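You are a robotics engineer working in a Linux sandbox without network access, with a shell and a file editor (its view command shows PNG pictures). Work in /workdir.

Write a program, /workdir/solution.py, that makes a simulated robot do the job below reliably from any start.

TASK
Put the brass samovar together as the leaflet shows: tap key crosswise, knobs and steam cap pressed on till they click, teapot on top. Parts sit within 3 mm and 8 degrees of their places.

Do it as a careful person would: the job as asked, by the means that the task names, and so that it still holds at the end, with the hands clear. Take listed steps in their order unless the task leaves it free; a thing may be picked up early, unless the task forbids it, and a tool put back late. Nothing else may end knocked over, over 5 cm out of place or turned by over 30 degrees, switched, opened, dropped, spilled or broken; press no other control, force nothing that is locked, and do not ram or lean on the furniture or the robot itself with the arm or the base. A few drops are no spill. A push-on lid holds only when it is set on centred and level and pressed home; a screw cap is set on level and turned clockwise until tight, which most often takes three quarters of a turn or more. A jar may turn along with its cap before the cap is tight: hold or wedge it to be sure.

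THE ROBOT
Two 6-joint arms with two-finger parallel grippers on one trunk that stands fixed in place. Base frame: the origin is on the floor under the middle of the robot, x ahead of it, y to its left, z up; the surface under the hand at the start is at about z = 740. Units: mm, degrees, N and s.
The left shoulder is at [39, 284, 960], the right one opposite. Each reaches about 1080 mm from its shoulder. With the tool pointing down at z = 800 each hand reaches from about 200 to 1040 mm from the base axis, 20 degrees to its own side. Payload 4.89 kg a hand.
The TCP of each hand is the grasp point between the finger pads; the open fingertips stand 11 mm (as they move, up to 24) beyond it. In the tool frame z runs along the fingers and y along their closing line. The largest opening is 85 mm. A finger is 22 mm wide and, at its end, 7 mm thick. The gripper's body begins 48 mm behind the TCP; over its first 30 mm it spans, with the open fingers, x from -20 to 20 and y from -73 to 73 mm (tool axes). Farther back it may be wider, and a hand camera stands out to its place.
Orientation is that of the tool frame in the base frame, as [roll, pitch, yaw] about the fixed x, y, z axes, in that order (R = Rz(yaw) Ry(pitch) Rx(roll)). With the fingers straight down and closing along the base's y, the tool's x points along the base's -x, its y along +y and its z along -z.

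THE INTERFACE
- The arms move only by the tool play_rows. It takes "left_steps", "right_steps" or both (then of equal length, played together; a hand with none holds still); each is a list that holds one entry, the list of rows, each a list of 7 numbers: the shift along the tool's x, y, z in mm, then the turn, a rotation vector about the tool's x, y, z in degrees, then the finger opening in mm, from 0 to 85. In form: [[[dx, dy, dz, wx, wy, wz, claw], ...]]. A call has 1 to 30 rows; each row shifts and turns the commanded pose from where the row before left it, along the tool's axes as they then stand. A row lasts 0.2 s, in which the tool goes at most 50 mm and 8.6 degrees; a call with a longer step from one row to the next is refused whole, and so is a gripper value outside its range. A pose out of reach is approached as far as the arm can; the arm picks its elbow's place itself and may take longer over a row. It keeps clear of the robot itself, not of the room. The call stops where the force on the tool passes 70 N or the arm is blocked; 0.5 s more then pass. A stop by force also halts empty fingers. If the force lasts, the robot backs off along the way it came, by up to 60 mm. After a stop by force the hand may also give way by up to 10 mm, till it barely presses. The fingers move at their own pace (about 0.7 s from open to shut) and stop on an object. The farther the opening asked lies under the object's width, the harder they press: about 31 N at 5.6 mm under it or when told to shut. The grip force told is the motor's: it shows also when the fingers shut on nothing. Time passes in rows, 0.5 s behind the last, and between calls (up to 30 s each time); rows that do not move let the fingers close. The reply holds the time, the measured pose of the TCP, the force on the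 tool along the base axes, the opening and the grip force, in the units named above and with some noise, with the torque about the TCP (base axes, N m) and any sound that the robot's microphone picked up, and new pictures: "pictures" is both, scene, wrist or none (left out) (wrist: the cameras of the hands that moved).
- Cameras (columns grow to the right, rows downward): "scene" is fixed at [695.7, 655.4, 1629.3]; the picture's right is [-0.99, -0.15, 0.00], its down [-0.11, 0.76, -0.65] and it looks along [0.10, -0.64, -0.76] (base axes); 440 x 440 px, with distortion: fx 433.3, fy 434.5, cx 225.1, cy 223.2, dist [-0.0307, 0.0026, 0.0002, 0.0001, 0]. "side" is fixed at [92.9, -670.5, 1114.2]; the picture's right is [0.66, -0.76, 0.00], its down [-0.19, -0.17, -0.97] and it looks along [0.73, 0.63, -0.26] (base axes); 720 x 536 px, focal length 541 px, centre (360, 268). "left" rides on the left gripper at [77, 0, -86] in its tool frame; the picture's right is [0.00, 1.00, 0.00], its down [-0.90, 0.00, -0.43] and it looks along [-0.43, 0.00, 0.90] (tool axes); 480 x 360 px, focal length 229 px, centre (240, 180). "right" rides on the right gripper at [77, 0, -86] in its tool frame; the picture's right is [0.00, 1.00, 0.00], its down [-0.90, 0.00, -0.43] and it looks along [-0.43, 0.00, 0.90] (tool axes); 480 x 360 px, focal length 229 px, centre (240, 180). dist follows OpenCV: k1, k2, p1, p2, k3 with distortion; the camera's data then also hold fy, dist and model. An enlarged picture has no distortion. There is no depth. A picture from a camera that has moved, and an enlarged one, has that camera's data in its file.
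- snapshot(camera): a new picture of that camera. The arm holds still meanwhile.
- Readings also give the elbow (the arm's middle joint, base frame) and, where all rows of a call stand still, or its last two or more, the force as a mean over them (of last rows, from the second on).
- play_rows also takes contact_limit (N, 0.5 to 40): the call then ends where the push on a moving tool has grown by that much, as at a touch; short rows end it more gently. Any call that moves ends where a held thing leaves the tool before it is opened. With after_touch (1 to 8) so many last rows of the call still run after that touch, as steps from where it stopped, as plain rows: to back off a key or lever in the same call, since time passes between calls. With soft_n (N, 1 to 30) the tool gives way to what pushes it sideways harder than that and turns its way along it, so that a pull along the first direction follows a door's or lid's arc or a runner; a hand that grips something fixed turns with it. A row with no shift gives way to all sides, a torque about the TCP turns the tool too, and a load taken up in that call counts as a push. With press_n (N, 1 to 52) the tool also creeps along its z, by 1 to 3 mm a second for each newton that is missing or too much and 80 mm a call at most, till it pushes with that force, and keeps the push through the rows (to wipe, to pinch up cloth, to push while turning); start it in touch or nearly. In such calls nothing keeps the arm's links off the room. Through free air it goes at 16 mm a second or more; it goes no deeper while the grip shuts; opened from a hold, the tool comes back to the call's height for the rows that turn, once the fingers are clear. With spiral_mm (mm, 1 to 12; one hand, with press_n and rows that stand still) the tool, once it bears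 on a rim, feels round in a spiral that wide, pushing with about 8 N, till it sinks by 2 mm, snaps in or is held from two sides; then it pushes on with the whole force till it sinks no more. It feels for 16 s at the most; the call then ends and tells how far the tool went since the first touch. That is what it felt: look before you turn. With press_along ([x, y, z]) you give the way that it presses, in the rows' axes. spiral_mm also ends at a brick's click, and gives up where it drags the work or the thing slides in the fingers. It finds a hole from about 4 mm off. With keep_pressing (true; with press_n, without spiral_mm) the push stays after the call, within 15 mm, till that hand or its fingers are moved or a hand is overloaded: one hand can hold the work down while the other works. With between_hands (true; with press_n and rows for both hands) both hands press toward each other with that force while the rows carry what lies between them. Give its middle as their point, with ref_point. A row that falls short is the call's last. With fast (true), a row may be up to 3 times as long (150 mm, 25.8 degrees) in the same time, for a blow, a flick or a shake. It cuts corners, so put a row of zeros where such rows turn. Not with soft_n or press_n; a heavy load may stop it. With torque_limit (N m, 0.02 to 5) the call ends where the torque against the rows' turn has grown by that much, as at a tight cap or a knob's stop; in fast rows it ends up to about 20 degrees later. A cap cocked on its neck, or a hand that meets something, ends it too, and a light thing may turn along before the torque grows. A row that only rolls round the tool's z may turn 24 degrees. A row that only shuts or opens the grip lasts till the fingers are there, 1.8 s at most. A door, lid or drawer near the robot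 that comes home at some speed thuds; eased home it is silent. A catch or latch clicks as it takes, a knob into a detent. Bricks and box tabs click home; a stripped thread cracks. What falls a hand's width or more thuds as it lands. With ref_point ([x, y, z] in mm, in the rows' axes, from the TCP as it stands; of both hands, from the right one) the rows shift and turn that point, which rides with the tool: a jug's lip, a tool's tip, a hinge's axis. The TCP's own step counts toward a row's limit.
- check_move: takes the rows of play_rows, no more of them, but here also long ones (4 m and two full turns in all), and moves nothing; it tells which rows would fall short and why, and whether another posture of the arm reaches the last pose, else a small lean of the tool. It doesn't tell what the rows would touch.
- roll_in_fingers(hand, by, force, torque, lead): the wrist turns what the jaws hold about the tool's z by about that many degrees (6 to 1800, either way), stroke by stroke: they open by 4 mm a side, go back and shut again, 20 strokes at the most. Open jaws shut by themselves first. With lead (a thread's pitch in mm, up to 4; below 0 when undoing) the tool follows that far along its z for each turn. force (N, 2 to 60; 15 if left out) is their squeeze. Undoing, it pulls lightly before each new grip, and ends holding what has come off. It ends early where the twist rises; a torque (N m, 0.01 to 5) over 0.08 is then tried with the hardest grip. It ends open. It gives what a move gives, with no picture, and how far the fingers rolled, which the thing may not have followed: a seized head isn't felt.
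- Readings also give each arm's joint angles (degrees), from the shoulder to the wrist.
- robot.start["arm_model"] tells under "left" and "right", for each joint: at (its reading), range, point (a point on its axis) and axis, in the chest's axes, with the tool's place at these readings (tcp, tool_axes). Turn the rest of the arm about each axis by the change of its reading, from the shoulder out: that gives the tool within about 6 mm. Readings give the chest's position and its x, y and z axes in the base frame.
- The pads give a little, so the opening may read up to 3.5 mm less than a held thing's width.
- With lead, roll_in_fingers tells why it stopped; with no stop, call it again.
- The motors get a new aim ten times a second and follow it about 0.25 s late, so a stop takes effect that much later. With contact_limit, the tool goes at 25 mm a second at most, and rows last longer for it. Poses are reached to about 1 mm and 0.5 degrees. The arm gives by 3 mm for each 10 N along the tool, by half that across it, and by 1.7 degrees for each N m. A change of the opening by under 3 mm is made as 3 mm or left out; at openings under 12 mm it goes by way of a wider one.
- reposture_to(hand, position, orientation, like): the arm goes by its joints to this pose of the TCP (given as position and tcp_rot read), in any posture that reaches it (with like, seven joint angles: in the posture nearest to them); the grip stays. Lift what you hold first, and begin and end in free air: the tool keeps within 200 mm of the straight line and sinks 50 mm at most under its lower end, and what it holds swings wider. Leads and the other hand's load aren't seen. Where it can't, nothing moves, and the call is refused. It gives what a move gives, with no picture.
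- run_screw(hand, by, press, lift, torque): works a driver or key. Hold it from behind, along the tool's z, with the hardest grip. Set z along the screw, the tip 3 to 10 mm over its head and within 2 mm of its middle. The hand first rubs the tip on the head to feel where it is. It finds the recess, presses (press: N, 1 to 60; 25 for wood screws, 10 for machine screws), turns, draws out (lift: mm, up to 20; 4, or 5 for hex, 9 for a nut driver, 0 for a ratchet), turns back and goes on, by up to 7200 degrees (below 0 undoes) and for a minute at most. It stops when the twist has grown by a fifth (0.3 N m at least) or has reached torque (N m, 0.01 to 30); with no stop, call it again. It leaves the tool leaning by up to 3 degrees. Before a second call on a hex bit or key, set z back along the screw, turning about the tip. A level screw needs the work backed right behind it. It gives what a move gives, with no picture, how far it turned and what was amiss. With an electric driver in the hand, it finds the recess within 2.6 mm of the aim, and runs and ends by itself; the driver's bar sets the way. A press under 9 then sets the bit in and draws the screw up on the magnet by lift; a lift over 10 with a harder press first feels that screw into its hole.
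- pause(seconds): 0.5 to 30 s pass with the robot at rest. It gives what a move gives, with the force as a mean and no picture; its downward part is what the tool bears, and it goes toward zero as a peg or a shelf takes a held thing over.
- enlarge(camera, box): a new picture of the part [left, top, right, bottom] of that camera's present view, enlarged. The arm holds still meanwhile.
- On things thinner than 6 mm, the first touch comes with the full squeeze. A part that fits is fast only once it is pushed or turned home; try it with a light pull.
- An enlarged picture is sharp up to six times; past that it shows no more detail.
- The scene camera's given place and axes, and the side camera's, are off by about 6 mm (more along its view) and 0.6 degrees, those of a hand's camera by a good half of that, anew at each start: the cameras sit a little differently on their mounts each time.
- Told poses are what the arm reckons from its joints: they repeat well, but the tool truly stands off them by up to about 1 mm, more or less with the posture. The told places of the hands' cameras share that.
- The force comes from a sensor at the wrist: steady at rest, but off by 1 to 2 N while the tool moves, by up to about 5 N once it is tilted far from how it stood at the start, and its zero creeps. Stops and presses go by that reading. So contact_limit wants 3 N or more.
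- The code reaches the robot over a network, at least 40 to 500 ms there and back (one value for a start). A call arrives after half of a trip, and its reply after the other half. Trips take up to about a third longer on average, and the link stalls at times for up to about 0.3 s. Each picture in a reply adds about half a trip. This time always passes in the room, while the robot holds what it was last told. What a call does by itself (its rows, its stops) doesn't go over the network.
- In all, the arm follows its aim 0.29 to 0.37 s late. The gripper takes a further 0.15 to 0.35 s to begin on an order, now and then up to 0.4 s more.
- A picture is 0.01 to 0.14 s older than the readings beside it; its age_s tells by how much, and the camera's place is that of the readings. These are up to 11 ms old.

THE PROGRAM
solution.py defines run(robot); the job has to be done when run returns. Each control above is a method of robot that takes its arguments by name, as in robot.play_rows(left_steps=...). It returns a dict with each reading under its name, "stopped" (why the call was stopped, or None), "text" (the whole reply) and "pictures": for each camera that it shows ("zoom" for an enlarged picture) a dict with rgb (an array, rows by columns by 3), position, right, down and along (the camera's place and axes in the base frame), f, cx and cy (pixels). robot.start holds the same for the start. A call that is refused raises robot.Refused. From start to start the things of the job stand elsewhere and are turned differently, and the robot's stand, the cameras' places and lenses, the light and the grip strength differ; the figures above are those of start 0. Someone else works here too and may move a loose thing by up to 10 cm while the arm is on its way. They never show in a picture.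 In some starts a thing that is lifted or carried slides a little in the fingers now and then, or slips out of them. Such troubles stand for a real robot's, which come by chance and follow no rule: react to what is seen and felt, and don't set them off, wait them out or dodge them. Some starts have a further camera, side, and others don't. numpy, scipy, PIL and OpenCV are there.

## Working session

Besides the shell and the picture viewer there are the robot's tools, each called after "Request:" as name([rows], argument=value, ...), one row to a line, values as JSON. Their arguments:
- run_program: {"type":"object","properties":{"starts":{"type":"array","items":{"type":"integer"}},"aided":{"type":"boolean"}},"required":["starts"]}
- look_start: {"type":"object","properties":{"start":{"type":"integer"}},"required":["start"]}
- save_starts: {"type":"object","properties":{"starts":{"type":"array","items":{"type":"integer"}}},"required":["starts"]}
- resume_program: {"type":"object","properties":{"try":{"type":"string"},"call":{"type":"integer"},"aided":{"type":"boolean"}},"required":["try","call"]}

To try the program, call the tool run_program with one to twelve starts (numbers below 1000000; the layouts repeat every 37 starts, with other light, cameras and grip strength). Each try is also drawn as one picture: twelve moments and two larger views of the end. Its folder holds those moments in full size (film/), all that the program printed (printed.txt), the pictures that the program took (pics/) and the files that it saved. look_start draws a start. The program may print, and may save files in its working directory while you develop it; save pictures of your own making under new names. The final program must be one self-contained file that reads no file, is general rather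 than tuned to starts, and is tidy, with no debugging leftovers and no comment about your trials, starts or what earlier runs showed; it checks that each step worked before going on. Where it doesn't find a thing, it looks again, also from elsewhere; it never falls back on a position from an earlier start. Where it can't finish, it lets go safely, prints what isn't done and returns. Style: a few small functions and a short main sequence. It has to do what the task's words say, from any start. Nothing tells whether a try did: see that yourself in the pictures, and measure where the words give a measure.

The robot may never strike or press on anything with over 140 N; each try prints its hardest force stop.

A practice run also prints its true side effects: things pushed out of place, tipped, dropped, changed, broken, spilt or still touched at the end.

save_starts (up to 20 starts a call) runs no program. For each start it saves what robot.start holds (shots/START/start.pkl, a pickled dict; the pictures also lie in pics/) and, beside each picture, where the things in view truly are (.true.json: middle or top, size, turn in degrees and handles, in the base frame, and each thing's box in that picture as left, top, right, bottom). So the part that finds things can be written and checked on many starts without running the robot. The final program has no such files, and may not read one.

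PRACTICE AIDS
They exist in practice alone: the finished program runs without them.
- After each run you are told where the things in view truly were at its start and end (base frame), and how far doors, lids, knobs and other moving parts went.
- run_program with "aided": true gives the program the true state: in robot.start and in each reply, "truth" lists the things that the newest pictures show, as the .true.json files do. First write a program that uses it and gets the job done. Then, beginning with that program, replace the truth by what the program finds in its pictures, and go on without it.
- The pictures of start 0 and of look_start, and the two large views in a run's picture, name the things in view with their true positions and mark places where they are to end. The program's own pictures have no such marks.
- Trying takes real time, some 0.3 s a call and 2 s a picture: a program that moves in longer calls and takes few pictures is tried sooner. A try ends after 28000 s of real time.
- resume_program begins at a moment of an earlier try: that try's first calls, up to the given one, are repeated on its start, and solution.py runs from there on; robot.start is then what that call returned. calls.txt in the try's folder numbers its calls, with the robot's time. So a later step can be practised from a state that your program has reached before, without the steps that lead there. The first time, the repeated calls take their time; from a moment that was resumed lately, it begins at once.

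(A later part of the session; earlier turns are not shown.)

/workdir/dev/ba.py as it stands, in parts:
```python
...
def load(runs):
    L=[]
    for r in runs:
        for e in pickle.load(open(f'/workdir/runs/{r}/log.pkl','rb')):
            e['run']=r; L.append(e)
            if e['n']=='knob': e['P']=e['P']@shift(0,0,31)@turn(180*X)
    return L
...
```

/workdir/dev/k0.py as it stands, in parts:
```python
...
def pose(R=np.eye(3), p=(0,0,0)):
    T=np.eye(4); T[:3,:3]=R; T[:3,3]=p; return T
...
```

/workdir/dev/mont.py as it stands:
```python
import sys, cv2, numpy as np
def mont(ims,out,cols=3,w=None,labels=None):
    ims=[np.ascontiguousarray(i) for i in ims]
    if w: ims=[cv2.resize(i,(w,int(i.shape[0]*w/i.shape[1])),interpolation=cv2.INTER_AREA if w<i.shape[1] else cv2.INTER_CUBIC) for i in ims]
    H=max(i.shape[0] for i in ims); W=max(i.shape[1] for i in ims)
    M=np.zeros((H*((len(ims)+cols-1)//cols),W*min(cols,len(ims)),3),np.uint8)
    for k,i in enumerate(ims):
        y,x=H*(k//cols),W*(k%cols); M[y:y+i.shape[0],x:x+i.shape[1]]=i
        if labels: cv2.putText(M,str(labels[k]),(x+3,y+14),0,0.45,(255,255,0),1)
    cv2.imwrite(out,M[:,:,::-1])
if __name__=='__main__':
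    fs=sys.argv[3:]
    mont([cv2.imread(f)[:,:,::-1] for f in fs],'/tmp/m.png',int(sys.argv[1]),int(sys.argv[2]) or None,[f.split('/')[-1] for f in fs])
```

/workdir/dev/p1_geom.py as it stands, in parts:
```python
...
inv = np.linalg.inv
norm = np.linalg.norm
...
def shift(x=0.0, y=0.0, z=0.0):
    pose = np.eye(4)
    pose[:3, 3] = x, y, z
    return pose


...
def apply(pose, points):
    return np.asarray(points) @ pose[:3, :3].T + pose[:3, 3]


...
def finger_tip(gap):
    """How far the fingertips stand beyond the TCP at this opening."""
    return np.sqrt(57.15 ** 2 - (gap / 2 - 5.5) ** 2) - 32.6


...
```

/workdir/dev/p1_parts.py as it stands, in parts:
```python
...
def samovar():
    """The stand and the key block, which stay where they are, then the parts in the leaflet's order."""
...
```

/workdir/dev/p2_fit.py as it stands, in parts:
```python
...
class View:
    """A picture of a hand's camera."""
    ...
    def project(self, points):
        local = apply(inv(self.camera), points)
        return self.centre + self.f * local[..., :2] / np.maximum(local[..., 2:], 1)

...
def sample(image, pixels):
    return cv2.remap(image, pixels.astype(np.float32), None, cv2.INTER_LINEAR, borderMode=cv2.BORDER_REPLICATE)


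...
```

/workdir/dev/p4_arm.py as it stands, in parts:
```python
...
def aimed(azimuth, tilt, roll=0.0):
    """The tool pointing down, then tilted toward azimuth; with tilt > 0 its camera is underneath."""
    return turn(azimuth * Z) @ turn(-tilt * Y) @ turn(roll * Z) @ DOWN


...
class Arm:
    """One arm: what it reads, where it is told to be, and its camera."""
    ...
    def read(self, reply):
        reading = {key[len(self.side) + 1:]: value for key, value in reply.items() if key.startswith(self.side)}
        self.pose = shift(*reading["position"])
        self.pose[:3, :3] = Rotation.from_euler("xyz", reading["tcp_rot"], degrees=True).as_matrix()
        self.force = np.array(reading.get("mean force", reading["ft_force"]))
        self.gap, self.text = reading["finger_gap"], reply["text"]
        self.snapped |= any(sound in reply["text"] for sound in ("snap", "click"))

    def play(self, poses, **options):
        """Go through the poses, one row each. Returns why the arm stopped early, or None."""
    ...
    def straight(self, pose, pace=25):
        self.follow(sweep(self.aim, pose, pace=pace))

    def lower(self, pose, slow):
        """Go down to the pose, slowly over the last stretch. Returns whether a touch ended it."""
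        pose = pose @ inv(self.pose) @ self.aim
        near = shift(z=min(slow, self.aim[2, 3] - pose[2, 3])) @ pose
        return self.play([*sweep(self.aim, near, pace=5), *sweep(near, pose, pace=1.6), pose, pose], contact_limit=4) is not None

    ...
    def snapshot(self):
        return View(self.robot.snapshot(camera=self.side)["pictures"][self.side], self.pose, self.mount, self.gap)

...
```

View /tmp/m.png

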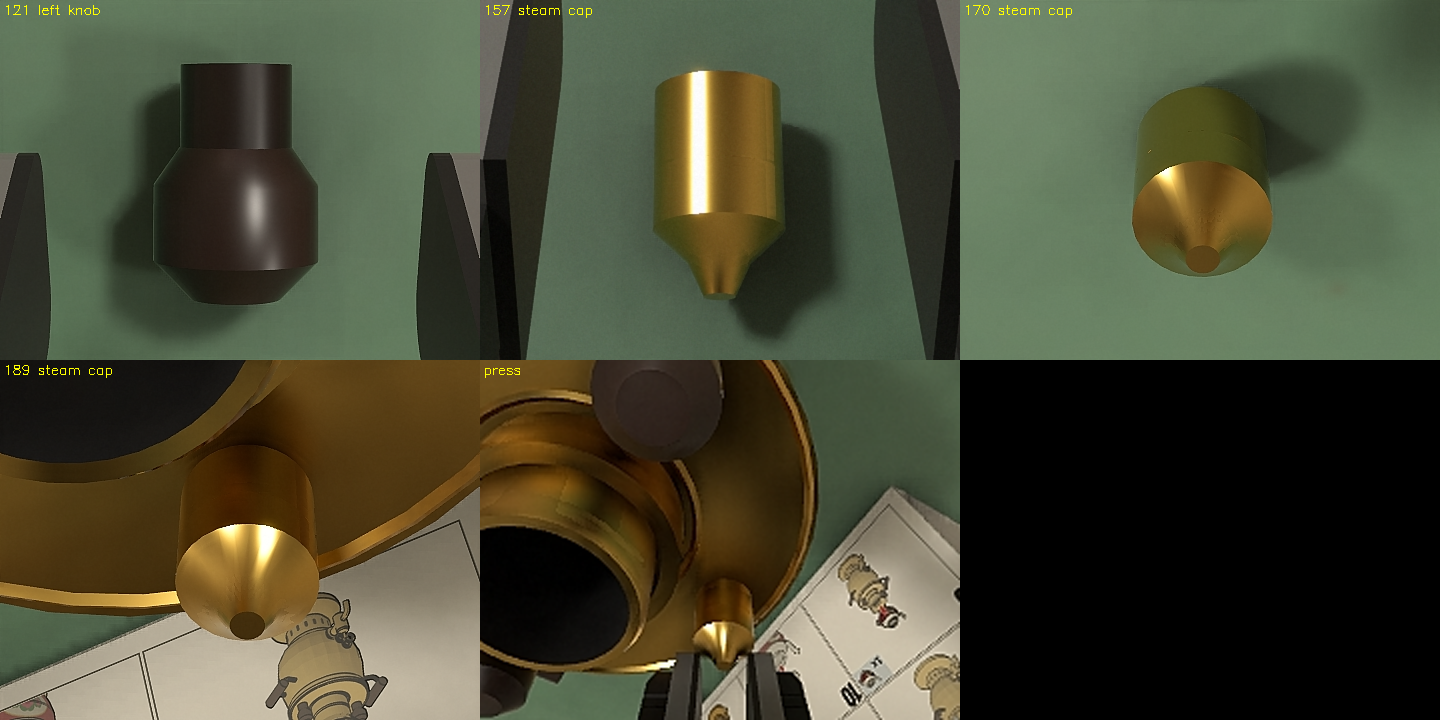

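```bash
cd /workdir/dev && cat > x1.py <<'EOF'

np.set_printoptions(precision=1, suppress=True, linewidth=200)
def run(robot):
    f = open('dbg.txt', 'w')
    arm = Arm.__new__(Arm); arm.robot, arm.side, arm.snapped = robot, 'left', False
    arm.read(robot.pause(seconds=0.5)); arm.aim, arm.opening = arm.pose, 0.0
    rest = arm.force
    def truth():
        r = robot.snapshot(camera='left')
        out = []
        for t in r['truth']['things'] if isinstance(r['truth'], dict) else r['truth']:
            if t['name'] in ('steam cap', 'samovar lid'): out.append((t['name'][-3:], t['centre'], t['tilt'], t.get('foot_top_z')))
        return out
    def note(s=''): print(s, arm.pose[:3, 3], arm.force - rest, arm.snapped, truth(), file=f, flush=True)
    arm.lower(shift(z=-14) @ arm.aim, 99); note('touch')
    start = arm.pose
    arm.play([shift(z=-4) @ arm.aim] * 3); note('load')
    for _ in range(4):
        arm.play([shift(x=0.7) @ arm.aim] * 3); note('out')
    start = arm.pose
    for _ in range(25):
        if arm.snapped or (arm.force - rest)[2] > 36: break
        arm.play([shift(*0.6 * (start - arm.pose)[:2, 3], -2.2) @ arm.aim] * 3); note('press')
    for _ in range(8):
        if arm.snapped: break
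        arm.play([shift(x=-0.7) @ arm.aim] * 3); note('in')
    arm.play([shift(z=35) @ arm.aim] * 5); note('up')
    f.close()
EOF
cat p1_geom.py p1_parts.py p2_fit.py p3_find.py p4_arm.py x1.py > ../solution.py
```

```text
(no output)
```

Request:
resume_program(try="013_start3", call=191, aided=true)

```text
start 3: the program ran to its end; ended at 449 s after 51 calls; force stops 0; side effects: none; picture: runs/016_start3/film.png
truly, at the start (base frame, mm): fire grate middle [830.0, 561.0, 755.0], turned 18.0 degrees; samovar urn middle [888.0, 298.0, 824.0], turned 89.0 degrees; tap key middle [707.0, 107.0, 768.0], turned 161.0 degrees; samovar lid middle [832.0, -47.0, 753.0], turned 94.0 degrees; samovar crown middle [732.0, -269.0, 756.0], turned 104.0 degrees; small teapot middle [897.0, -347.0, 773.0], turned 77.0 degrees; small teapot lid middle [680.0, 41.0, 755.0], turned 21.0 degrees; lid knob middle [716.0, -97.0, 751.0], turned 19.0 degrees; lid knob middle [647.0, -78.0, 751.0], turned -132.0 degrees; steam cap middle [816.0, -147.0, 748.0], turned -67.0 degrees; key block middle [655.0, 330.0, 753.0], turned -90.0 degrees
truly, at the end (base frame, mm): samovar urn middle [792.0, 100.0, 865.0], turned -90.0 degrees; tap key middle [730.0, 100.0, 848.0], turned -90.0 degrees; samovar lid middle [821.0, 100.0, 918.0], turned -91.0 degrees; samovar crown middle [732.0, -269.0, 756.0], turned 104.0 degrees; small teapot middle [897.0, -347.0, 773.0], turned 77.0 degrees; small teapot lid middle [680.0, 41.0, 755.0], turned 21.0 degrees; lid knob middle [820.0, 52.0, 931.0], turned -100.0 degrees; lid knob middle [822.0, 148.0, 931.0], turned 139.0 degrees; steam cap middle [869.0, 99.0, 929.0], turned -131.0 degrees; samovar stand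 middle [820.0, 100.0, 767.0], turned -90.0 degrees; leaflet middle [1106.0, -78.0, 873.0], turned -84.0 degrees; key block middle [655.0, 330.0, 753.0], turned -90.0 degrees
```

```bash
cd /workdir && cat runs/016_start3/dbg.txt | cut -c1-220
```

```text
touch [864.   99.4 966.2] [0.4 0.2 1.2] False [('lid', [821.0, 100.0, 918.0], 0, [905.0, 932.0]), ('cap', [869.0, 100.0, 929.0], 0, [916.0, 942.0])]
load [864.7  99.2 965.6] [0.1 0.4 6.2] False [('lid', [821.0, 100.0, 918.0], 0, [905.0, 932.0]), ('cap', [869.0, 99.0, 929.0], 0, [916.0, 942.0])]
out [864.7  99.1 965.6] [-0.1  0.4  6.4] False [('lid', [821.0, 100.0, 918.0], 0, [905.0, 932.0]), ('cap', [869.0, 99.0, 929.0], 0, [916.0, 942.0])]
out [865.5  98.7 965.5] [-1.   0.7  6.5] False [('lid', [821.0, 100.0, 919.0], 0, [905.0, 932.0]), ('cap', [870.0, 99.0, 929.0], 1, [916.0, 942.0])]
out [866.   98.6 965.4] [-0.9  0.8  6.5] False [('lid', [822.0, 100.0, 919.0], 1, [905.0, 933.0]), ('cap', [871.0, 99.0, 929.0], 1, [916.0, 942.0])]
out [867.2  98.9 965.4] [-1.  -0.2  6.5] False [('lid', [823.0, 100.0, 919.0], 1, [905.0, 933.0]), ('cap', [871.0, 99.0, 929.0], 1, [916.0, 942.0])]
press [867.1  98.8 965.3] [-0.7  0.   9.5] False [('lid', [823.0, 100.0, 919.0], 1, [904.0, 933.0]), ('cap', [871.0, 99.0, 929.0], 1, [916.0, 942.0])]
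press [867.2  98.7 965.2] [-0.3  0.2 12.6] False [('lid', [823.0, 100.0, 919.0], 1, [904.0, 934.0]), ('cap', [872.0, 99.0, 929.0], 1, [916.0, 942.0])]
press [867.6  98.6 965. ] [ 0.1  0.3 15.7] False [('lid', [824.0, 100.0, 919.0], 1, [904.0, 934.0]), ('cap', [872.0, 99.0, 929.0], 1, [916.0, 942.0])]
press [867.5  99.3 964.9] [ 0.4 -0.4 18.8] False [('lid', [824.0, 100.0, 919.0], 1, [904.0, 934.0]), ('cap', [872.0, 99.0, 929.0], 1, [916.0, 942.0])]
press [867.4  99.3 964.1] [ 1.2  0.1 20.8] False [('lid', [826.0, 100.0, 920.0], 2, [904.0, 936.0]), ('cap', [873.0, 99.0, 928.0], 4, [914.0, 942.0])]
press [867.5  99.1 964. ] [ 1.5  0.1 23.7] False [('lid', [826.0, 100.0, 920.0], 2, [904.0, 936.0]), ('cap', [873.0, 99.0, 928.0], 4, [914.0, 942.0])]
press [867.9  98.3 963.8] [ 1.8  0.7 27. ] False [('lid', [826.0, 100.0, 920.0], 2, [904.0, 936.0]), ('cap', [874.0, 99.0, 928.0], 4, [914.0, 942.0])]
press [867.4  98.6 963.8] [ 2.1  0.4 30. ] False [('lid', [826.0, 100.0, 920.0], 2, [904.0, 936.0]), ('cap', [873.0, 99.0, 928.0], 5, [914.0, 942.0])]
press [867.9  98.8 963.6] [ 2.5  0.2 34.2] False [('lid', [827.0, 100.0, 920.0], 3, [904.0, 936.0]), ('cap', [874.0, 99.0, 928.0], 4, [914.0, 942.0])]
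press [868.3  99.  963.7] [ 2.9  0.  37. ] False [('lid', [827.0, 100.0, 920.0], 3, [903.0, 936.0]), ('cap', [874.0, 99.0, 928.0], 4, [914.0, 941.0])]
in [867.1  98.9 963.6] [ 2.8  0.1 37.5] False [('lid', [826.0, 100.0, 920.0], 2, [904.0, 936.0]), ('cap', [873.0, 99.0, 928.0], 5, [914.0, 942.0])]
in [866.6  98.8 963.7] [ 2.6  0.1 37.3] False [('lid', [826.0, 100.0, 920.0], 2, [904.0, 935.0]), ('cap', [873.0, 99.0, 928.0], 5, [914.0, 942.0])]
in [865.7  99.1 963.7] [ 2.6 -0.5 37.5] False [('lid', [825.0, 100.0, 919.0], 2, [904.0, 935.0]), ('cap', [872.0, 99.0, 928.0], 5, [914.0, 942.0])]
in [864.7  98.9 963.9] [ 2.2  0.1 37.2] False [('lid', [824.0, 100.0, 919.0], 1, [904.0, 934.0]), ('cap', [871.0, 99.0, 928.0], 6, [914.0, 942.0])]
in [863.8  99.2 963.8] [ 2.  -0.3 37.2] False [('lid', [823.0, 100.0, 919.0], 1, [904.0, 934.0]), ('cap', [870.0, 99.0, 928.0], 6, [914.0, 942.0])]
in [863.8  99.2 963.8] [ 2.  -0.3 37.2] False [('lid', [823.0, 100.0, 919.0], 1, [904.0, 934.0]), ('cap', [870.0, 99.0, 928.0], 6, [914.0, 942.0])]
in [862.4  98.8 963.9] [ 1.8  0.5 37.3] False [('lid', [822.0, 100.0, 919.0], 1, [905.0, 933.0]), ('cap', [869.0, 99.0, 928.0], 6, [914.0, 943.0])]
in [861.7  99.1 964.3] [ 1.9 -0.1 37.4] False [('lid', [822.0, 100.0, 919.0], 0, [905.0, 932.0]), ('cap', [868.0, 99.0, 928.0], 7, [914.0, 943.0])]
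up [860.1  99.5 975. ] [ 0.4 -0.  -0.3] False [('lid', [821.0, 100.0, 918.0], 0, [905.0, 932.0]), ('cap', [869.0, 99.0, 929.0], 0, [916.0, 942.0])]
```

```bash
cd /workdir/dev && cat > x1.py <<'EOF'

np.set_printoptions(precision=1, suppress=True, linewidth=200)
def run(robot):
    f = open('dbg.txt', 'w')
    arm = Arm.__new__(Arm); arm.robot, arm.side, arm.snapped = robot, 'left', False
    arm.read(robot.pause(seconds=0.5)); arm.aim, arm.opening = arm.pose, 0.0
    def truth():
        r = robot.snapshot(camera='left')
        out = []
        for t in r['truth']['things'] if isinstance(r['truth'], dict) else r['truth']:
            if t['name'] in ('steam cap', 'samovar lid'): out.append((t['name'][-3:], t['centre'], t['tilt'], t.get('foot_top_z')))
        return out
    def note(s=''): print(s, apply(arm.pose, [11, 0, finger_tip(0)]), arm.force - rest, arm.snapped, truth(), file=f, flush=True)
    at = lambda d: shift(868.7 + d, 99.5, 942.5) @ aimed(0, 20) @ shift(x=-11, z=-finger_tip(0))
    arm.straight(shift(z=25) @ arm.aim); arm.straight(shift(z=25) @ at(0))
    for d in (-5, -3, -1.5, 0, 1, 2, 3, 4):
        arm.straight(shift(z=6) @ at(d)); rest = arm.force
        arm.lower(shift(z=-5) @ at(d), 99); arm.play([shift(z=-2) @ arm.aim] * 3); note('touch %.1f' % d)
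        arm.straight(shift(z=9) @ arm.aim)
    for d in (0.8, 1.8, -0.2):
        arm.straight(shift(z=6) @ at(d)); rest = arm.force
        arm.lower(shift(z=-5) @ at(d), 99); note('touch %.1f' % d)
        start = arm.pose
        for _ in range(25):
            if arm.snapped or (arm.force - rest)[2] > 40 or arm.pose[2, 3] < start[2, 3] - 4: break
            arm.play([shift(*0.6 * (start - arm.pose)[:2, 3], -2.2) @ arm.aim] * 3); note('press')
        arm.straight(shift(z=6) @ at(d)); note('up')
        if arm.snapped: break
    f.close()
EOF
cat p1_geom.py p1_parts.py p2_fit.py p3_find.py p4_arm.py x1.py > ../solution.py
```

```text
(no output)
```

Request:
resume_program(try="013_start3", call=191, aided=true)

```text
start 3: the program ran to its end; ended at 514 s after 96 calls; force stops 0; side effects: none; picture: runs/017_start3/film.png
truly, at the start (base frame, mm): fire grate middle [830.0, 561.0, 755.0], turned 18.0 degrees; samovar urn middle [888.0, 298.0, 824.0], turned 89.0 degrees; tap key middle [707.0, 107.0, 768.0], turned 161.0 degrees; samovar lid middle [832.0, -47.0, 753.0], turned 94.0 degrees; samovar crown middle [732.0, -269.0, 756.0], turned 104.0 degrees; small teapot middle [897.0, -347.0, 773.0], turned 77.0 degrees; small teapot lid middle [680.0, 41.0, 755.0], turned 21.0 degrees; lid knob middle [716.0, -97.0, 751.0], turned 19.0 degrees; lid knob middle [647.0, -78.0, 751.0], turned -132.0 degrees; steam cap middle [816.0, -147.0, 748.0], turned -67.0 degrees; key block middle [655.0, 330.0, 753.0], turned -90.0 degrees
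truly, at the end (base frame, mm): samovar urn middle [787.0, 100.0, 865.0], turned -90.0 degrees; tap key middle [726.0, 100.0, 848.0], turned -90.0 degrees; samovar lid middle [815.0, 100.0, 918.0], turned -91.0 degrees; samovar crown middle [732.0, -269.0, 756.0], turned 104.0 degrees; small teapot middle [897.0, -347.0, 773.0], turned 77.0 degrees; small teapot lid middle [680.0, 41.0, 755.0], turned 21.0 degrees; lid knob middle [815.0, 52.0, 931.0], turned -100.0 degrees; lid knob middle [816.0, 148.0, 931.0], turned 139.0 degrees; steam cap middle [863.0, 99.0, 928.0], turned -122.0 degrees; samovar stand middle [817.0, 100.0, 767.0], turned -90.0 degrees; leaflet middle [1106.0, -78.0, 873.0], turned -84.0 degrees; key block middle [655.0, 330.0, 753.0], turned -90.0 degrees
```

```bash
cd /workdir && cat runs/017_start3/dbg.txt | cut -c1-220
```

```text
touch -5.0 [864.3  99.6 940.6] [-0.2  0.4  3.4] False [('lid', [821.0, 100.0, 918.0], 0, [905.0, 932.0]), ('cap', [869.0, 100.0, 929.0], 0, [916.0, 942.0])]
touch -3.0 [865.6  99.6 941. ] [ 0.1 -0.3  3.4] False [('lid', [821.0, 100.0, 918.0], 0, [905.0, 932.0]), ('cap', [869.0, 99.0, 929.0], 0, [916.0, 942.0])]
touch -1.5 [867.3  99.7 941.7] [-0.2  0.3  3.4] False [('lid', [821.0, 100.0, 918.0], 0, [905.0, 932.0]), ('cap', [869.0, 99.0, 929.0], 0, [916.0, 942.0])]
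touch 0.0 [868.9  98.3 941.8] [-0.3  0.   3.5] False [('lid', [821.0, 100.0, 918.0], 0, [905.0, 932.0]), ('cap', [869.0, 99.0, 929.0], 0, [916.0, 942.0])]
touch 1.0 [869.9  99.6 941.9] [ 0.4 -0.2  4.1] False [('lid', [821.0, 100.0, 918.0], 0, [905.0, 932.0]), ('cap', [869.0, 99.0, 929.0], 0, [916.0, 942.0])]
touch 2.0 [870.2  99.9 941.9] [0.3 0.4 3.3] False [('lid', [821.0, 100.0, 918.0], 0, [905.0, 932.0]), ('cap', [869.0, 99.0, 929.0], 0, [916.0, 942.0])]
touch 3.0 [872.8  99.5 937. ] [1.8 0.3 3. ] False [('lid', [819.0, 100.0, 918.0], 0, [905.0, 932.0]), ('cap', [867.0, 99.0, 929.0], 0, [916.0, 942.0])]
touch 4.0 [873.2  99.1 936.7] [1.8 0.  2.9] False [('lid', [819.0, 100.0, 918.0], 0, [905.0, 932.0]), ('cap', [867.0, 99.0, 929.0], 0, [916.0, 942.0])]
touch 0.8 [869.6  99.2 939.8] [0.6 0.2 1.6] False [('lid', [819.0, 100.0, 918.0], 0, [905.0, 932.0]), ('cap', [866.0, 99.0, 930.0], 7, [915.0, 944.0])]
press [870.1  99.3 939.3] [1.  0.1 3.3] False [('lid', [819.0, 100.0, 918.0], 0, [905.0, 932.0]), ('cap', [866.0, 99.0, 930.0], 6, [915.0, 944.0])]
press [869.9  99.4 939. ] [ 2.5 -0.2  6.5] False [('lid', [819.0, 100.0, 918.0], 0, [905.0, 932.0]), ('cap', [866.0, 99.0, 930.0], 6, [915.0, 944.0])]
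press [870.1  99.  938.6] [3.7 0.5 9.6] False [('lid', [819.0, 100.0, 918.0], 0, [905.0, 932.0]), ('cap', [866.0, 99.0, 929.0], 5, [915.0, 944.0])]
press [870.9  99.3 937.9] [ 4.8 -0.2 10.9] False [('lid', [819.0, 100.0, 918.0], 0, [905.0, 932.0]), ('cap', [866.0, 99.0, 929.0], 4, [916.0, 943.0])]
press [870.8  98.9 937.7] [ 6.6  0.1 14.2] False [('lid', [819.0, 100.0, 918.0], 0, [905.0, 932.0]), ('cap', [866.0, 99.0, 929.0], 4, [916.0, 943.0])]
press [870.7  99.2 935.2] [ 7.6  0.4 13.9] False [('lid', [816.0, 100.0, 918.0], 0, [905.0, 932.0]), ('cap', [864.0, 99.0, 929.0], 1, [916.0, 942.0])]
up [868.7  99.6 948.3] [-0.2  0.6  0. ] False [('lid', [816.0, 100.0, 918.0], 0, [905.0, 932.0]), ('cap', [865.0, 99.0, 929.0], 0, [916.0, 942.0])]
touch 1.8 [871.1 100.1 937.4] [0.1 0.2 0.3] False [('lid', [816.0, 100.0, 918.0], 0, [905.0, 932.0]), ('cap', [865.0, 99.0, 929.0], 0, [916.0, 942.0])]
press [871.1 100.  935.4] [0.3 0.1 0.6] False [('lid', [816.0, 100.0, 918.0], 0, [905.0, 932.0]), ('cap', [864.0, 99.0, 929.0], 0, [916.0, 942.0])]
press [871.4 100.  935. ] [ 1.4 -0.1  2.7] False [('lid', [816.0, 100.0, 918.0], 0, [905.0, 932.0]), ('cap', [864.0, 99.0, 929.0], 0, [916.0, 942.0])]
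press [871.8  99.8 934.1] [3.2 0.1 4.9] False [('lid', [816.0, 100.0, 918.0], 0, [905.0, 932.0]), ('cap', [864.0, 99.0, 929.0], 0, [916.0, 942.0])]
press [872.1 100.2 932.8] [ 4.3 -0.9  7.6] False [('lid', [816.0, 100.0, 919.0], 0, [905.0, 932.0]), ('cap', [863.0, 99.0, 929.0], 0, [916.0, 942.0])]
up [870.1  99.  948.4] [-0.1  0.1  0.1] False [('lid', [816.0, 100.0, 918.0], 0, [905.0, 932.0]), ('cap', [864.0, 99.0, 929.0], 0, [916.0, 942.0])]
touch -0.2 [868.7  98.9 938.7] [0.9 0.2 1. ] False [('lid', [816.0, 100.0, 918.0], 0, [905.0, 932.0]), ('cap', [864.0, 99.0, 929.0], 0, [916.0, 942.0])]
press [869.2  98.6 937.5] [2.1 0.  3.7] False [('lid', [816.0, 100.0, 918.0], 0, [905.0, 932.0]), ('cap', [864.0, 99.0, 929.0], 0, [916.0, 942.0])]
press [869.4  98.8 937.2] [ 3.4 -0.3  6.2] False [('lid', [816.0, 100.0, 918.0], 0, [905.0, 932.0]), ('cap', [864.0, 99.0, 929.0], 1, [916.0, 942.0])]
press [869.8  99.6 936.3] [ 4.4 -0.5  8.5] False [('lid', [816.0, 100.0, 918.0], 0, [905.0, 932.0]), ('cap', [864.0, 99.0, 929.0], 1, [916.0, 942.0])]
press [869.8  99.5 936.3] [ 5.9  0.1 10.8] False [('lid', [816.0, 100.0, 918.0], 0, [905.0, 932.0]), ('cap', [864.0, 99.0, 929.0], 1, [916.0, 942.0])]
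press [870.   99.5 935.9] [ 6.6  0.3 13.1] False [('lid', [816.0, 100.0, 918.0], 0, [905.0, 932.0]), ('cap', [864.0, 99.0, 929.0], 0, [916.0, 942.0])]
press [870.   99.3 935.8] [ 8.8  1.1 16.4] False [('lid', [816.0, 100.0, 918.0], 0, [905.0, 932.0]), ('cap', [864.0, 99.0, 929.0], 1, [916.0, 942.0])]
press [870.2  98.9 935.6] [ 9.8  1.4 19.1] False [('lid', [816.0, 100.0, 918.0], 0, [905.0, 932.0]), ('cap', [864.0, 99.0, 929.0], 1, [916.0, 942.0])]
press [870.   98.9 935.5] [12.   0.8 22.7] False [('lid', [816.0, 100.0, 918.0], 0, [905.0, 932.0]), ('cap', [863.0, 99.0, 929.0], 1, [916.0, 942.0])]
press [870.   99.2 934.3] [12.7  1.2 24.3] True [('lid', [815.0, 100.0, 918.0], 0, [905.0, 932.0]), ('cap', [863.0, 99.0, 928.0], 2, [915.0, 941.0])]
up [867.9 100.3 948.6] [-0.1  0.  -0.2] True [('lid', [815.0, 100.0, 918.0], 0, [905.0, 932.0]), ('cap', [863.0, 99.0, 928.0], 0, [915.0, 941.0])]
```

```bash
cd /workdir/dev && python - <<'EOF'
s=open('x1.py').read()
a=s.index("    for d in (-5"); b=s.index("    for d in (0.8")
s=s[:a]+s[b:].replace("(0.8, 1.8, -0.2)","(-1.0, -0.3, 0.4, 1.1)")
open('x1.py','w').write(s)
EOF
cat p1_geom.py p1_parts.py p2_fit.py p3_find.py p4_arm.py x1.py > ../solution.py
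```

```text
(no output)
```

Request:
resume_program(try="013_start3", call=191, aided=true)

```text
start 3: the program ran to its end; ended at 433 s after 26 calls; force stops 0; side effects: none; picture: runs/018_start3/film.png
truly, at the start (base frame, mm): fire grate middle [830.0, 561.0, 755.0], turned 18.0 degrees; samovar urn middle [888.0, 298.0, 824.0], turned 89.0 degrees; tap key middle [707.0, 107.0, 768.0], turned 161.0 degrees; samovar lid middle [832.0, -47.0, 753.0], turned 94.0 degrees; samovar crown middle [732.0, -269.0, 756.0], turned 104.0 degrees; small teapot middle [897.0, -347.0, 773.0], turned 77.0 degrees; small teapot lid middle [680.0, 41.0, 755.0], turned 21.0 degrees; lid knob middle [716.0, -97.0, 751.0], turned 19.0 degrees; lid knob middle [647.0, -78.0, 751.0], turned -132.0 degrees; steam cap middle [816.0, -147.0, 748.0], turned -67.0 degrees; key block middle [655.0, 330.0, 753.0], turned -90.0 degrees
truly, at the end (base frame, mm): samovar urn middle [792.0, 100.0, 865.0], turned -90.0 degrees; tap key middle [730.0, 99.0, 848.0], turned -90.0 degrees; samovar lid middle [821.0, 100.0, 918.0], turned -91.0 degrees; samovar crown middle [732.0, -269.0, 756.0], turned 104.0 degrees; small teapot middle [897.0, -347.0, 773.0], turned 77.0 degrees; small teapot lid middle [680.0, 41.0, 755.0], turned 21.0 degrees; lid knob middle [820.0, 52.0, 931.0], turned -100.0 degrees; lid knob middle [821.0, 148.0, 931.0], turned 139.0 degrees; steam cap middle [869.0, 99.0, 928.0], turned -127.0 degrees; samovar stand middle [820.0, 100.0, 767.0], turned -90.0 degrees; leaflet middle [1106.0, -78.0, 873.0], turned -84.0 degrees; key block middle [655.0, 330.0, 753.0], turned -90.0 degrees
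```

```bash
cd /workdir && cat runs/018_start3/dbg.txt | cut -c1-220
```

```text
touch -1.0 [868.4  99.6 941.8] [0.1 0.3 1.2] False [('lid', [821.0, 100.0, 918.0], 0, [905.0, 932.0]), ('cap', [869.0, 100.0, 929.0], 0, [916.0, 942.0])]
press [868.4  99.6 941.7] [0.1 0.3 3.6] False [('lid', [821.0, 100.0, 918.0], 0, [905.0, 932.0]), ('cap', [869.0, 100.0, 929.0], 0, [916.0, 942.0])]
press [868.5  99.6 941.5] [-0.1  0.4  6.7] False [('lid', [821.0, 100.0, 918.0], 0, [905.0, 932.0]), ('cap', [869.0, 99.0, 929.0], 0, [916.0, 942.0])]
press [868.7  99.5 941.4] [-0.3  0.5  9.8] False [('lid', [821.0, 100.0, 918.0], 0, [905.0, 932.0]), ('cap', [869.0, 99.0, 929.0], 0, [916.0, 942.0])]
press [868.5  99.6 941.3] [ 0.6  0.4 13.8] False [('lid', [821.0, 100.0, 918.0], 0, [905.0, 932.0]), ('cap', [869.0, 99.0, 929.0], 1, [916.0, 942.0])]
press [868.9  99.4 941.2] [ 0.   0.7 17.2] False [('lid', [821.0, 100.0, 919.0], 0, [905.0, 932.0]), ('cap', [869.0, 99.0, 929.0], 0, [916.0, 942.0])]
press [868.6  99.4 941.2] [ 0.7  0.4 20.1] False [('lid', [821.0, 100.0, 919.0], 0, [905.0, 932.0]), ('cap', [869.0, 99.0, 929.0], 1, [916.0, 942.0])]
press [868.9  99.  940.3] [ 0.7  0.4 22.2] False [('lid', [823.0, 100.0, 919.0], 1, [904.0, 934.0]), ('cap', [870.0, 99.0, 928.0], 4, [915.0, 942.0])]
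press [869.1  99.4 940.6] [ 0.7 -0.4 24.5] False [('lid', [823.0, 100.0, 919.0], 1, [904.0, 934.0]), ('cap', [870.0, 99.0, 928.0], 4, [915.0, 942.0])]
press [869.   99.2 940.2] [ 1.   0.1 27.4] True [('lid', [821.0, 100.0, 919.0], 0, [905.0, 932.0]), ('cap', [869.0, 99.0, 928.0], 0, [915.0, 941.0])]
up [867.3  99.6 948.2] [ 0.2  0.1 -0.1] True [('lid', [821.0, 100.0, 918.0], 0, [905.0, 932.0]), ('cap', [869.0, 99.0, 928.0], 0, [915.0, 941.0])]
```

```bash
cd /workdir/dev && cat ba.py | head -80; python - <<'EOF'
import pickle,glob
for f in sorted(glob.glob('/workdir/runs/01[0-3]*/log.pkl')):
    L=pickle.load(open(f,'rb'))
    print(f,[(e['n'],e['kind'].strip(),e.get('name') or e['got'][0]) for e in L if (e.get('name') in('teapot','tap key')) or (e['kind']=='blob' and e['got'] and e['got'][0] in('teapot','tap key'))])
EOF
```

```text
from ov import *
import scipy.sparse as sp, scipy.sparse.linalg as spl, copy, os
def mkview(e,mount,fs=1.0,dT=np.eye(4)):
    return View(dict(rgb=e['rgb'],f=e['f']*fs,cx=e['c'][0]+.5,cy=e['c'][1]+.5),e['T']@dT,mount,e['gap'])
def load(runs):
    L=[]
    for r in runs:
        for e in pickle.load(open(f'/workdir/runs/{r}/log.pkl','rb')):
            e['run']=r; L.append(e)
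            if e['n']=='knob': e['P']=e['P']@shift(0,0,31)@turn(180*X)
    return L
def bundle(L,M,state=None,iters=(3,2,2,1.5,1.5,1.5),free_model=True,vs=.25,zs=.15):
    if state is None:
        mounts={(e['run'],e['side']):e['mount'] for e in L}; poses={(e['run'],e['i']):e['P'] for e in L}
        state=dict(mounts=mounts,poses=poses,dT=[np.zeros(6) for e in L],fs=1.0,first=True)
    mounts,poses=state['mounts'],state['poses']
    for it,blur in enumerate(iters):
        idx={}; n=[0]; pri=[]; pm=[]
        def var(key,sig,mean=None):
            if key not in idx:
                idx[key]=np.arange(n[0],n[0]+len(sig)); n[0]+=len(sig); pri.extend(sig); pm.extend(np.zeros(len(sig)) if mean is None else mean)
            return idx[key]
        rows=[]; sup=[]
        for k,e in enumerate(L):
            S=M[e['n']]; P=poses[e['run'],e['i']]; v=mkview(e,mounts[e['run'],e['side']],state['fs'],nudge(state['dT'][k]))
            Q=P
            try:
                if state['first']: Q,s=fit([v],S,P,np.array([2.5,2.5,2.5,0,0,1.0]))
                pr=Probes(v,S,Q)
            except Trouble: continue
            off,w=pr.match(np.zeros(len(pr.points)),blur); sup.append((e['n'],w.mean()))
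            off=off+np.sum((pr.pixels-v.project(apply(P@inv(Q),pr.points)))*pr.across,1)
            ly=P[2,2]<.5
            cols=[];J=[]
            zt=0 if ly else TABLE-P[2,3]
            cols.append(var(('p',e['run'],e['i']),[9,9,3 if ly else zs,3 if ly else .01,3 if ly else .01,5],[0,0,zt,0,0,0])); J.append(pr.rates(shift(*P[:3,3])))
            cols.append(var(('m',e['run'],e['side']),[5,5,5,1,1,1])); J.append(-pr.rates(v.camera))
            cols.append(var(('t',k),[vs]*3+[.04]*3,-state['dT'][k])); J.append(-pr.rates(v.tool))
            cols.append(var('f',[.01 if free_model else 1e-6])); J.append(np.sum((pr.pixels-v.centre)*pr.across,1)[:,None])
            if free_model:
                loc=apply(inv(Q),pr.points); G=pr.rates(Q)[:,:3]; done=np.zeros(len(loc),bool)
                for si,s in enumerate(S):
                    if not isinstance(s,Lathe): continue
                    l=apply(inv(s.frame),loc); rz=np.c_[np.hypot(l[:,0],l[:,1]),l[:,2]]
                    t=np.clip(np.sum((rz[:,None]-s.corners[:-1])*s.sides,2)/np.sum(s.sides**2,1),0,1)
                    d=norm(rz[:,None]-s.corners[:-1]-t[...,None]*s.sides,axis=2); j=d.argmin(1); on=(d.min(1)<1e-3)&~done; done|=on
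                    t=t[np.arange(len(j)),j]; Gl=G@s.frame[:3,:3]
                    gr=np.sum(Gl[:,:2]*l[:,:2],1)/np.maximum(rz[:,0],1e-6); gz=Gl[:,2]
                    A=np.zeros((len(loc),len(s.corners),2)); ar=np.arange(len(j))
                    for jj,ww in ((j,1-t),(j+1,t)):
                        A[ar,jj,0]+=ww*gr*on; A[ar,jj,1]+=ww*gz*on
                    rod=len(s.corners)==4
                    sig=np.full(s.corners.shape,.25 if not rod else 1e-4); sig[s.corners[:,0]==0,0]=1e-4
                    if si==0: sig[s.corners[:,1]==0,1]=1e-4
                    cols.append(var(('c',e['n'],si),list(sig.ravel()))); J.append(A.reshape(len(loc),-1))
                    if si: cols.append(var(('o',e['n'],si),[.3]*3)); J.append(G*on[:,None])
            rows.append((np.concatenate(cols),np.hstack(J),off,w))
        N=n[0]; H=np.diag(1/np.array(pri)**2); b=np.array(pm)/np.array(pri)**2
        for c,J,o,w in rows:
            H[np.ix_(c,c)]+=.1*J.T*w@J; b[c]+=.1*J.T*w@o
        x=np.linalg.solve(H,b); state['first']=False
        for key,c in idx.items():
            d=x[c]
            if key=='f': state['fs']*=1+d[0]
            elif key[0]=='p': F=shift(*poses[key[1:]][:3,3]); poses[key[1:]]=F@nudge(d)@inv(F)@poses[key[1:]]
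            elif key[0]=='m': mounts[key[1:]]=mounts[key[1:]]@nudge(d)
            elif key[0]=='t': state['dT'][key[1]]=state['dT'][key[1]]+d
            elif key[0]=='c': s=M[key[1]][key[2]]; M[key[1]][key[2]]=Lathe(*(s.corners+d.reshape(-1,2)).ravel(),frame=s.frame)
            elif key[0]=='o': s=M[key[1]][key[2]]; s.frame=shift(*d)@s.frame
        print(it,'fs %.4f'%state['fs'],{n:round(float(np.mean([w for m,w in sup if m==n])),2) for n in M if any(m==n for m,w in sup)},np.std(state['dT'],0),flush=True)
    return state
def show(M,names=None):
    for n in names or M:
        for si,s in enumerate(M[n]):
            if isinstance(s,Lathe) and len(s.corners)>4: print(n,si,s.frame[:3,3].round(1),' '.join('%.1f,%.1f'%tuple(c) for c in s.corners))
            elif isinstance(s,Lathe): print(n,si,s.frame[:3,3].round(1),apply(s.frame,[0,0,s.corners[-1,1]]).round(1),end='; ')
if __name__=='__main__':
    L=[e for e in load(['006_start14','006_start19','006_start4','006_start9']) if e['n']!='pads']
    st=bundle(L,M,iters=(3,3,3,3,2,2,2,1.5,1.5))
    show(M)
/workdir/runs/010_start0/log.pkl [(15, 'blob', 'tap key'), (43, 'blob', 'teapot'), (64, 'table', 'tap key'), (70, 'hand', 'tap key'), (90, 'table', 'tap key'), (96, 'hand', 'tap key'), (102, 'put', 'tap key'), (261, 'table', 'teapot'), (268, 'hand', 'teapot')]
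/workdir/runs/013_start1/log.pkl [(15, 'blob', 'tap key'), (42, 'blob', 'teapot'), (114, 'table', 'tap key'), (121, 'hand', 'tap key'), (127, 'put', 'tap key')]
/workdir/runs/013_start2/log.pkl [(13, 'blob', 'tap key'), (58, 'blob', 'teapot'), (223, 'table', 'tap key'), (229, 'hand', 'tap key'), (235, 'put', 'tap key'), (488, 'table', 'teapot'), (494, 'hand', 'teapot'), (500, 'put', 'teapot'), (509, 'seat', 'teapot')]
/workdir/runs/013_start3/log.pkl [(16, 'blob', 'tap key'), (26, 'blob', 'teapot'), (52, 'table', 'tap key'), (58, 'hand', 'tap key'), (78, 'table', 'tap key'), (84, 'hand', 'tap key'), (90, 'put', 'tap key'), (435, 'table', 'teapot'), (442, 'blob', 'teapot'), (444, 'table', 'teapot'), (451, 'blob', 'teapot'), (453, 'table', 'teapot'), (460, 'blob', 'teapot'), (462, 'table', 'teapot'), (469, 'blob', 'teapot'), (471, 'table', 'teapot'), (478, 'blob', 'teapot'), (480, 'table', 'teapot'), (486, 'hand', 'teapot'), (498, 'put', 'teapot'), (501, 'put', 'teapot'), (507, 'hand', 'teapot'), (518, 'put', 'teapot'), (527, 'seat', 'teapot')]
/workdir/runs/013_start4/log.pkl [(14, 'blob', 'tap key'), (26, 'blob', 'teapot')]
```

```bash
cd /workdir/dev && cat >> lib.py <<'EOF'
def unpack(d):
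    v=View(dict(rgb=d['rgb'],f=d['f'],cx=d['c'][0]+.5,cy=d['c'][1]+.5),d['tool'],inv(d['tool'])@d['camera'],d['gap'] or 85); return v
def logs(*runs):
    out=[]
    for r in runs:
        for e in pickle.load(open(glob.glob(f'/workdir/runs/{r}*/log.pkl')[0],'rb')):
            e['run']=r
            if e['kind']=='blob' and e['got']: e['name'],e['got']=e['got']
            out.append(e)
    return out
def rectify(v,pose,xr,zr,s,step=10):
    xs=np.arange(xr[0],xr[1],1/s); zs=np.arange(zr[1],zr[0],-1/s)
    g=np.stack(np.broadcast_arrays(xs[None],0,zs[:,None]),-1)
    im=sample(v.rgb,v.project(apply(pose,g))).copy()
    for x in range(-100,101,step):
        for z in range(0,200,step): cv2.circle(im,(int((x-xr[0])*s),int((zr[1]-z)*s)),1,(255,255,255) if x and z%50 else (255,0,0),-1)
    return im
EOF
cat > /tmp/a.py <<'EOF'
import sys; sys.path.insert(0,'/workdir/dev')
from lib import *
L=[e for e in logs('010_start0','013_start1','013_start2','013_start3','013_start4') if e.get('name')=='teapot']
P={p.name:p for p in samovar()}
ims=[];lab=[]
for e in L:
    v=unpack(e['view']); d=apply(inv(e['got']),v.eye)-[0,0,35]; d/=norm(d)
    print(e['run'],e['n'],e['kind'],d, np.degrees(np.arctan2(e['got'][1,0],e['got'][0,0])).round(1))
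    if abs(d[1])>.45 and e['n'] not in (444,453,462,471,451,460,469,478,480):
        im=rectify(v,e['got'],(-70,72),(0,75),5)
        for s in P['teapot'].solids[1:]:
            for p in apply(s.frame,[[0,0,0],[0,0,s.corners[-1,1]]]): cv2.circle(im,(int((p[0]+70)*5),int((75-p[2])*5)),3,(0,255,255),1)
        ims.append(im); lab.append('%s %d %s'%(e['run'],e['n'],d))
mont(ims[:6],'/tmp/m.png',2,None,lab)
EOF
python /tmp/a.py
```

```text
010_start0 43 blob [-0.46  0.4   0.79] 29.6
010_start0 261 table [0.15 0.17 0.97] 29.4
010_start0 268 hand  [0.2  0.23 0.95] -88.2
013_start1 42 blob [-0.46  0.26  0.85] -0.9
013_start2 58 blob [0.78 0.06 0.63] 118.6
013_start2 488 table [-0.43  0.5   0.75] 118.3
013_start2 494 hand  [-0.58  0.63  0.51] 88.8
013_start2 500 put   [-0.46  0.48  0.75] 89.5
013_start2 509 seat  [-0.2   0.56  0.81] 89.5
013_start3 26 blob [-0.57 -0.54  0.62] -103.1
013_start3 435 table [ 0.24 -0.07  0.97] -103.9
013_start3 442 blob [ 0.24 -0.08  0.97] -103.8
013_start3 444 table [ 0.24 -0.07  0.97] -103.8
013_start3 451 blob [ 0.24 -0.07  0.97] -103.7
013_start3 453 table [ 0.24 -0.06  0.97] -103.7
013_start3 460 blob [ 0.24 -0.08  0.97] -103.7
013_start3 462 table [ 0.24 -0.07  0.97] -103.7
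013_start3 469 blob [ 0.24 -0.07  0.97] -103.7
013_start3 471 table [ 0.24 -0.07  0.97] -103.7
013_start3 478 blob [ 0.24 -0.08  0.97] -103.7
013_start3 480 table [ 0.24 -0.07  0.97] -103.7
013_start3 486 hand  [ 0.38 -0.11  0.92] 89.7
013_start3 498 put   [ 0.23 -0.09  0.97] 95.9
013_start3 501 put   [ 0.28 -0.23  0.93] 96.3
013_start3 507 hand  [ 0.44 -0.35  0.83] 89.0
013_start3 518 put   [ 0.31 -0.24  0.92] 89.4
013_start3 527 seat  [0.18 0.48 0.86] 89.5
013_start4 26 blob [0.6  0.43 0.67] 79.5
```

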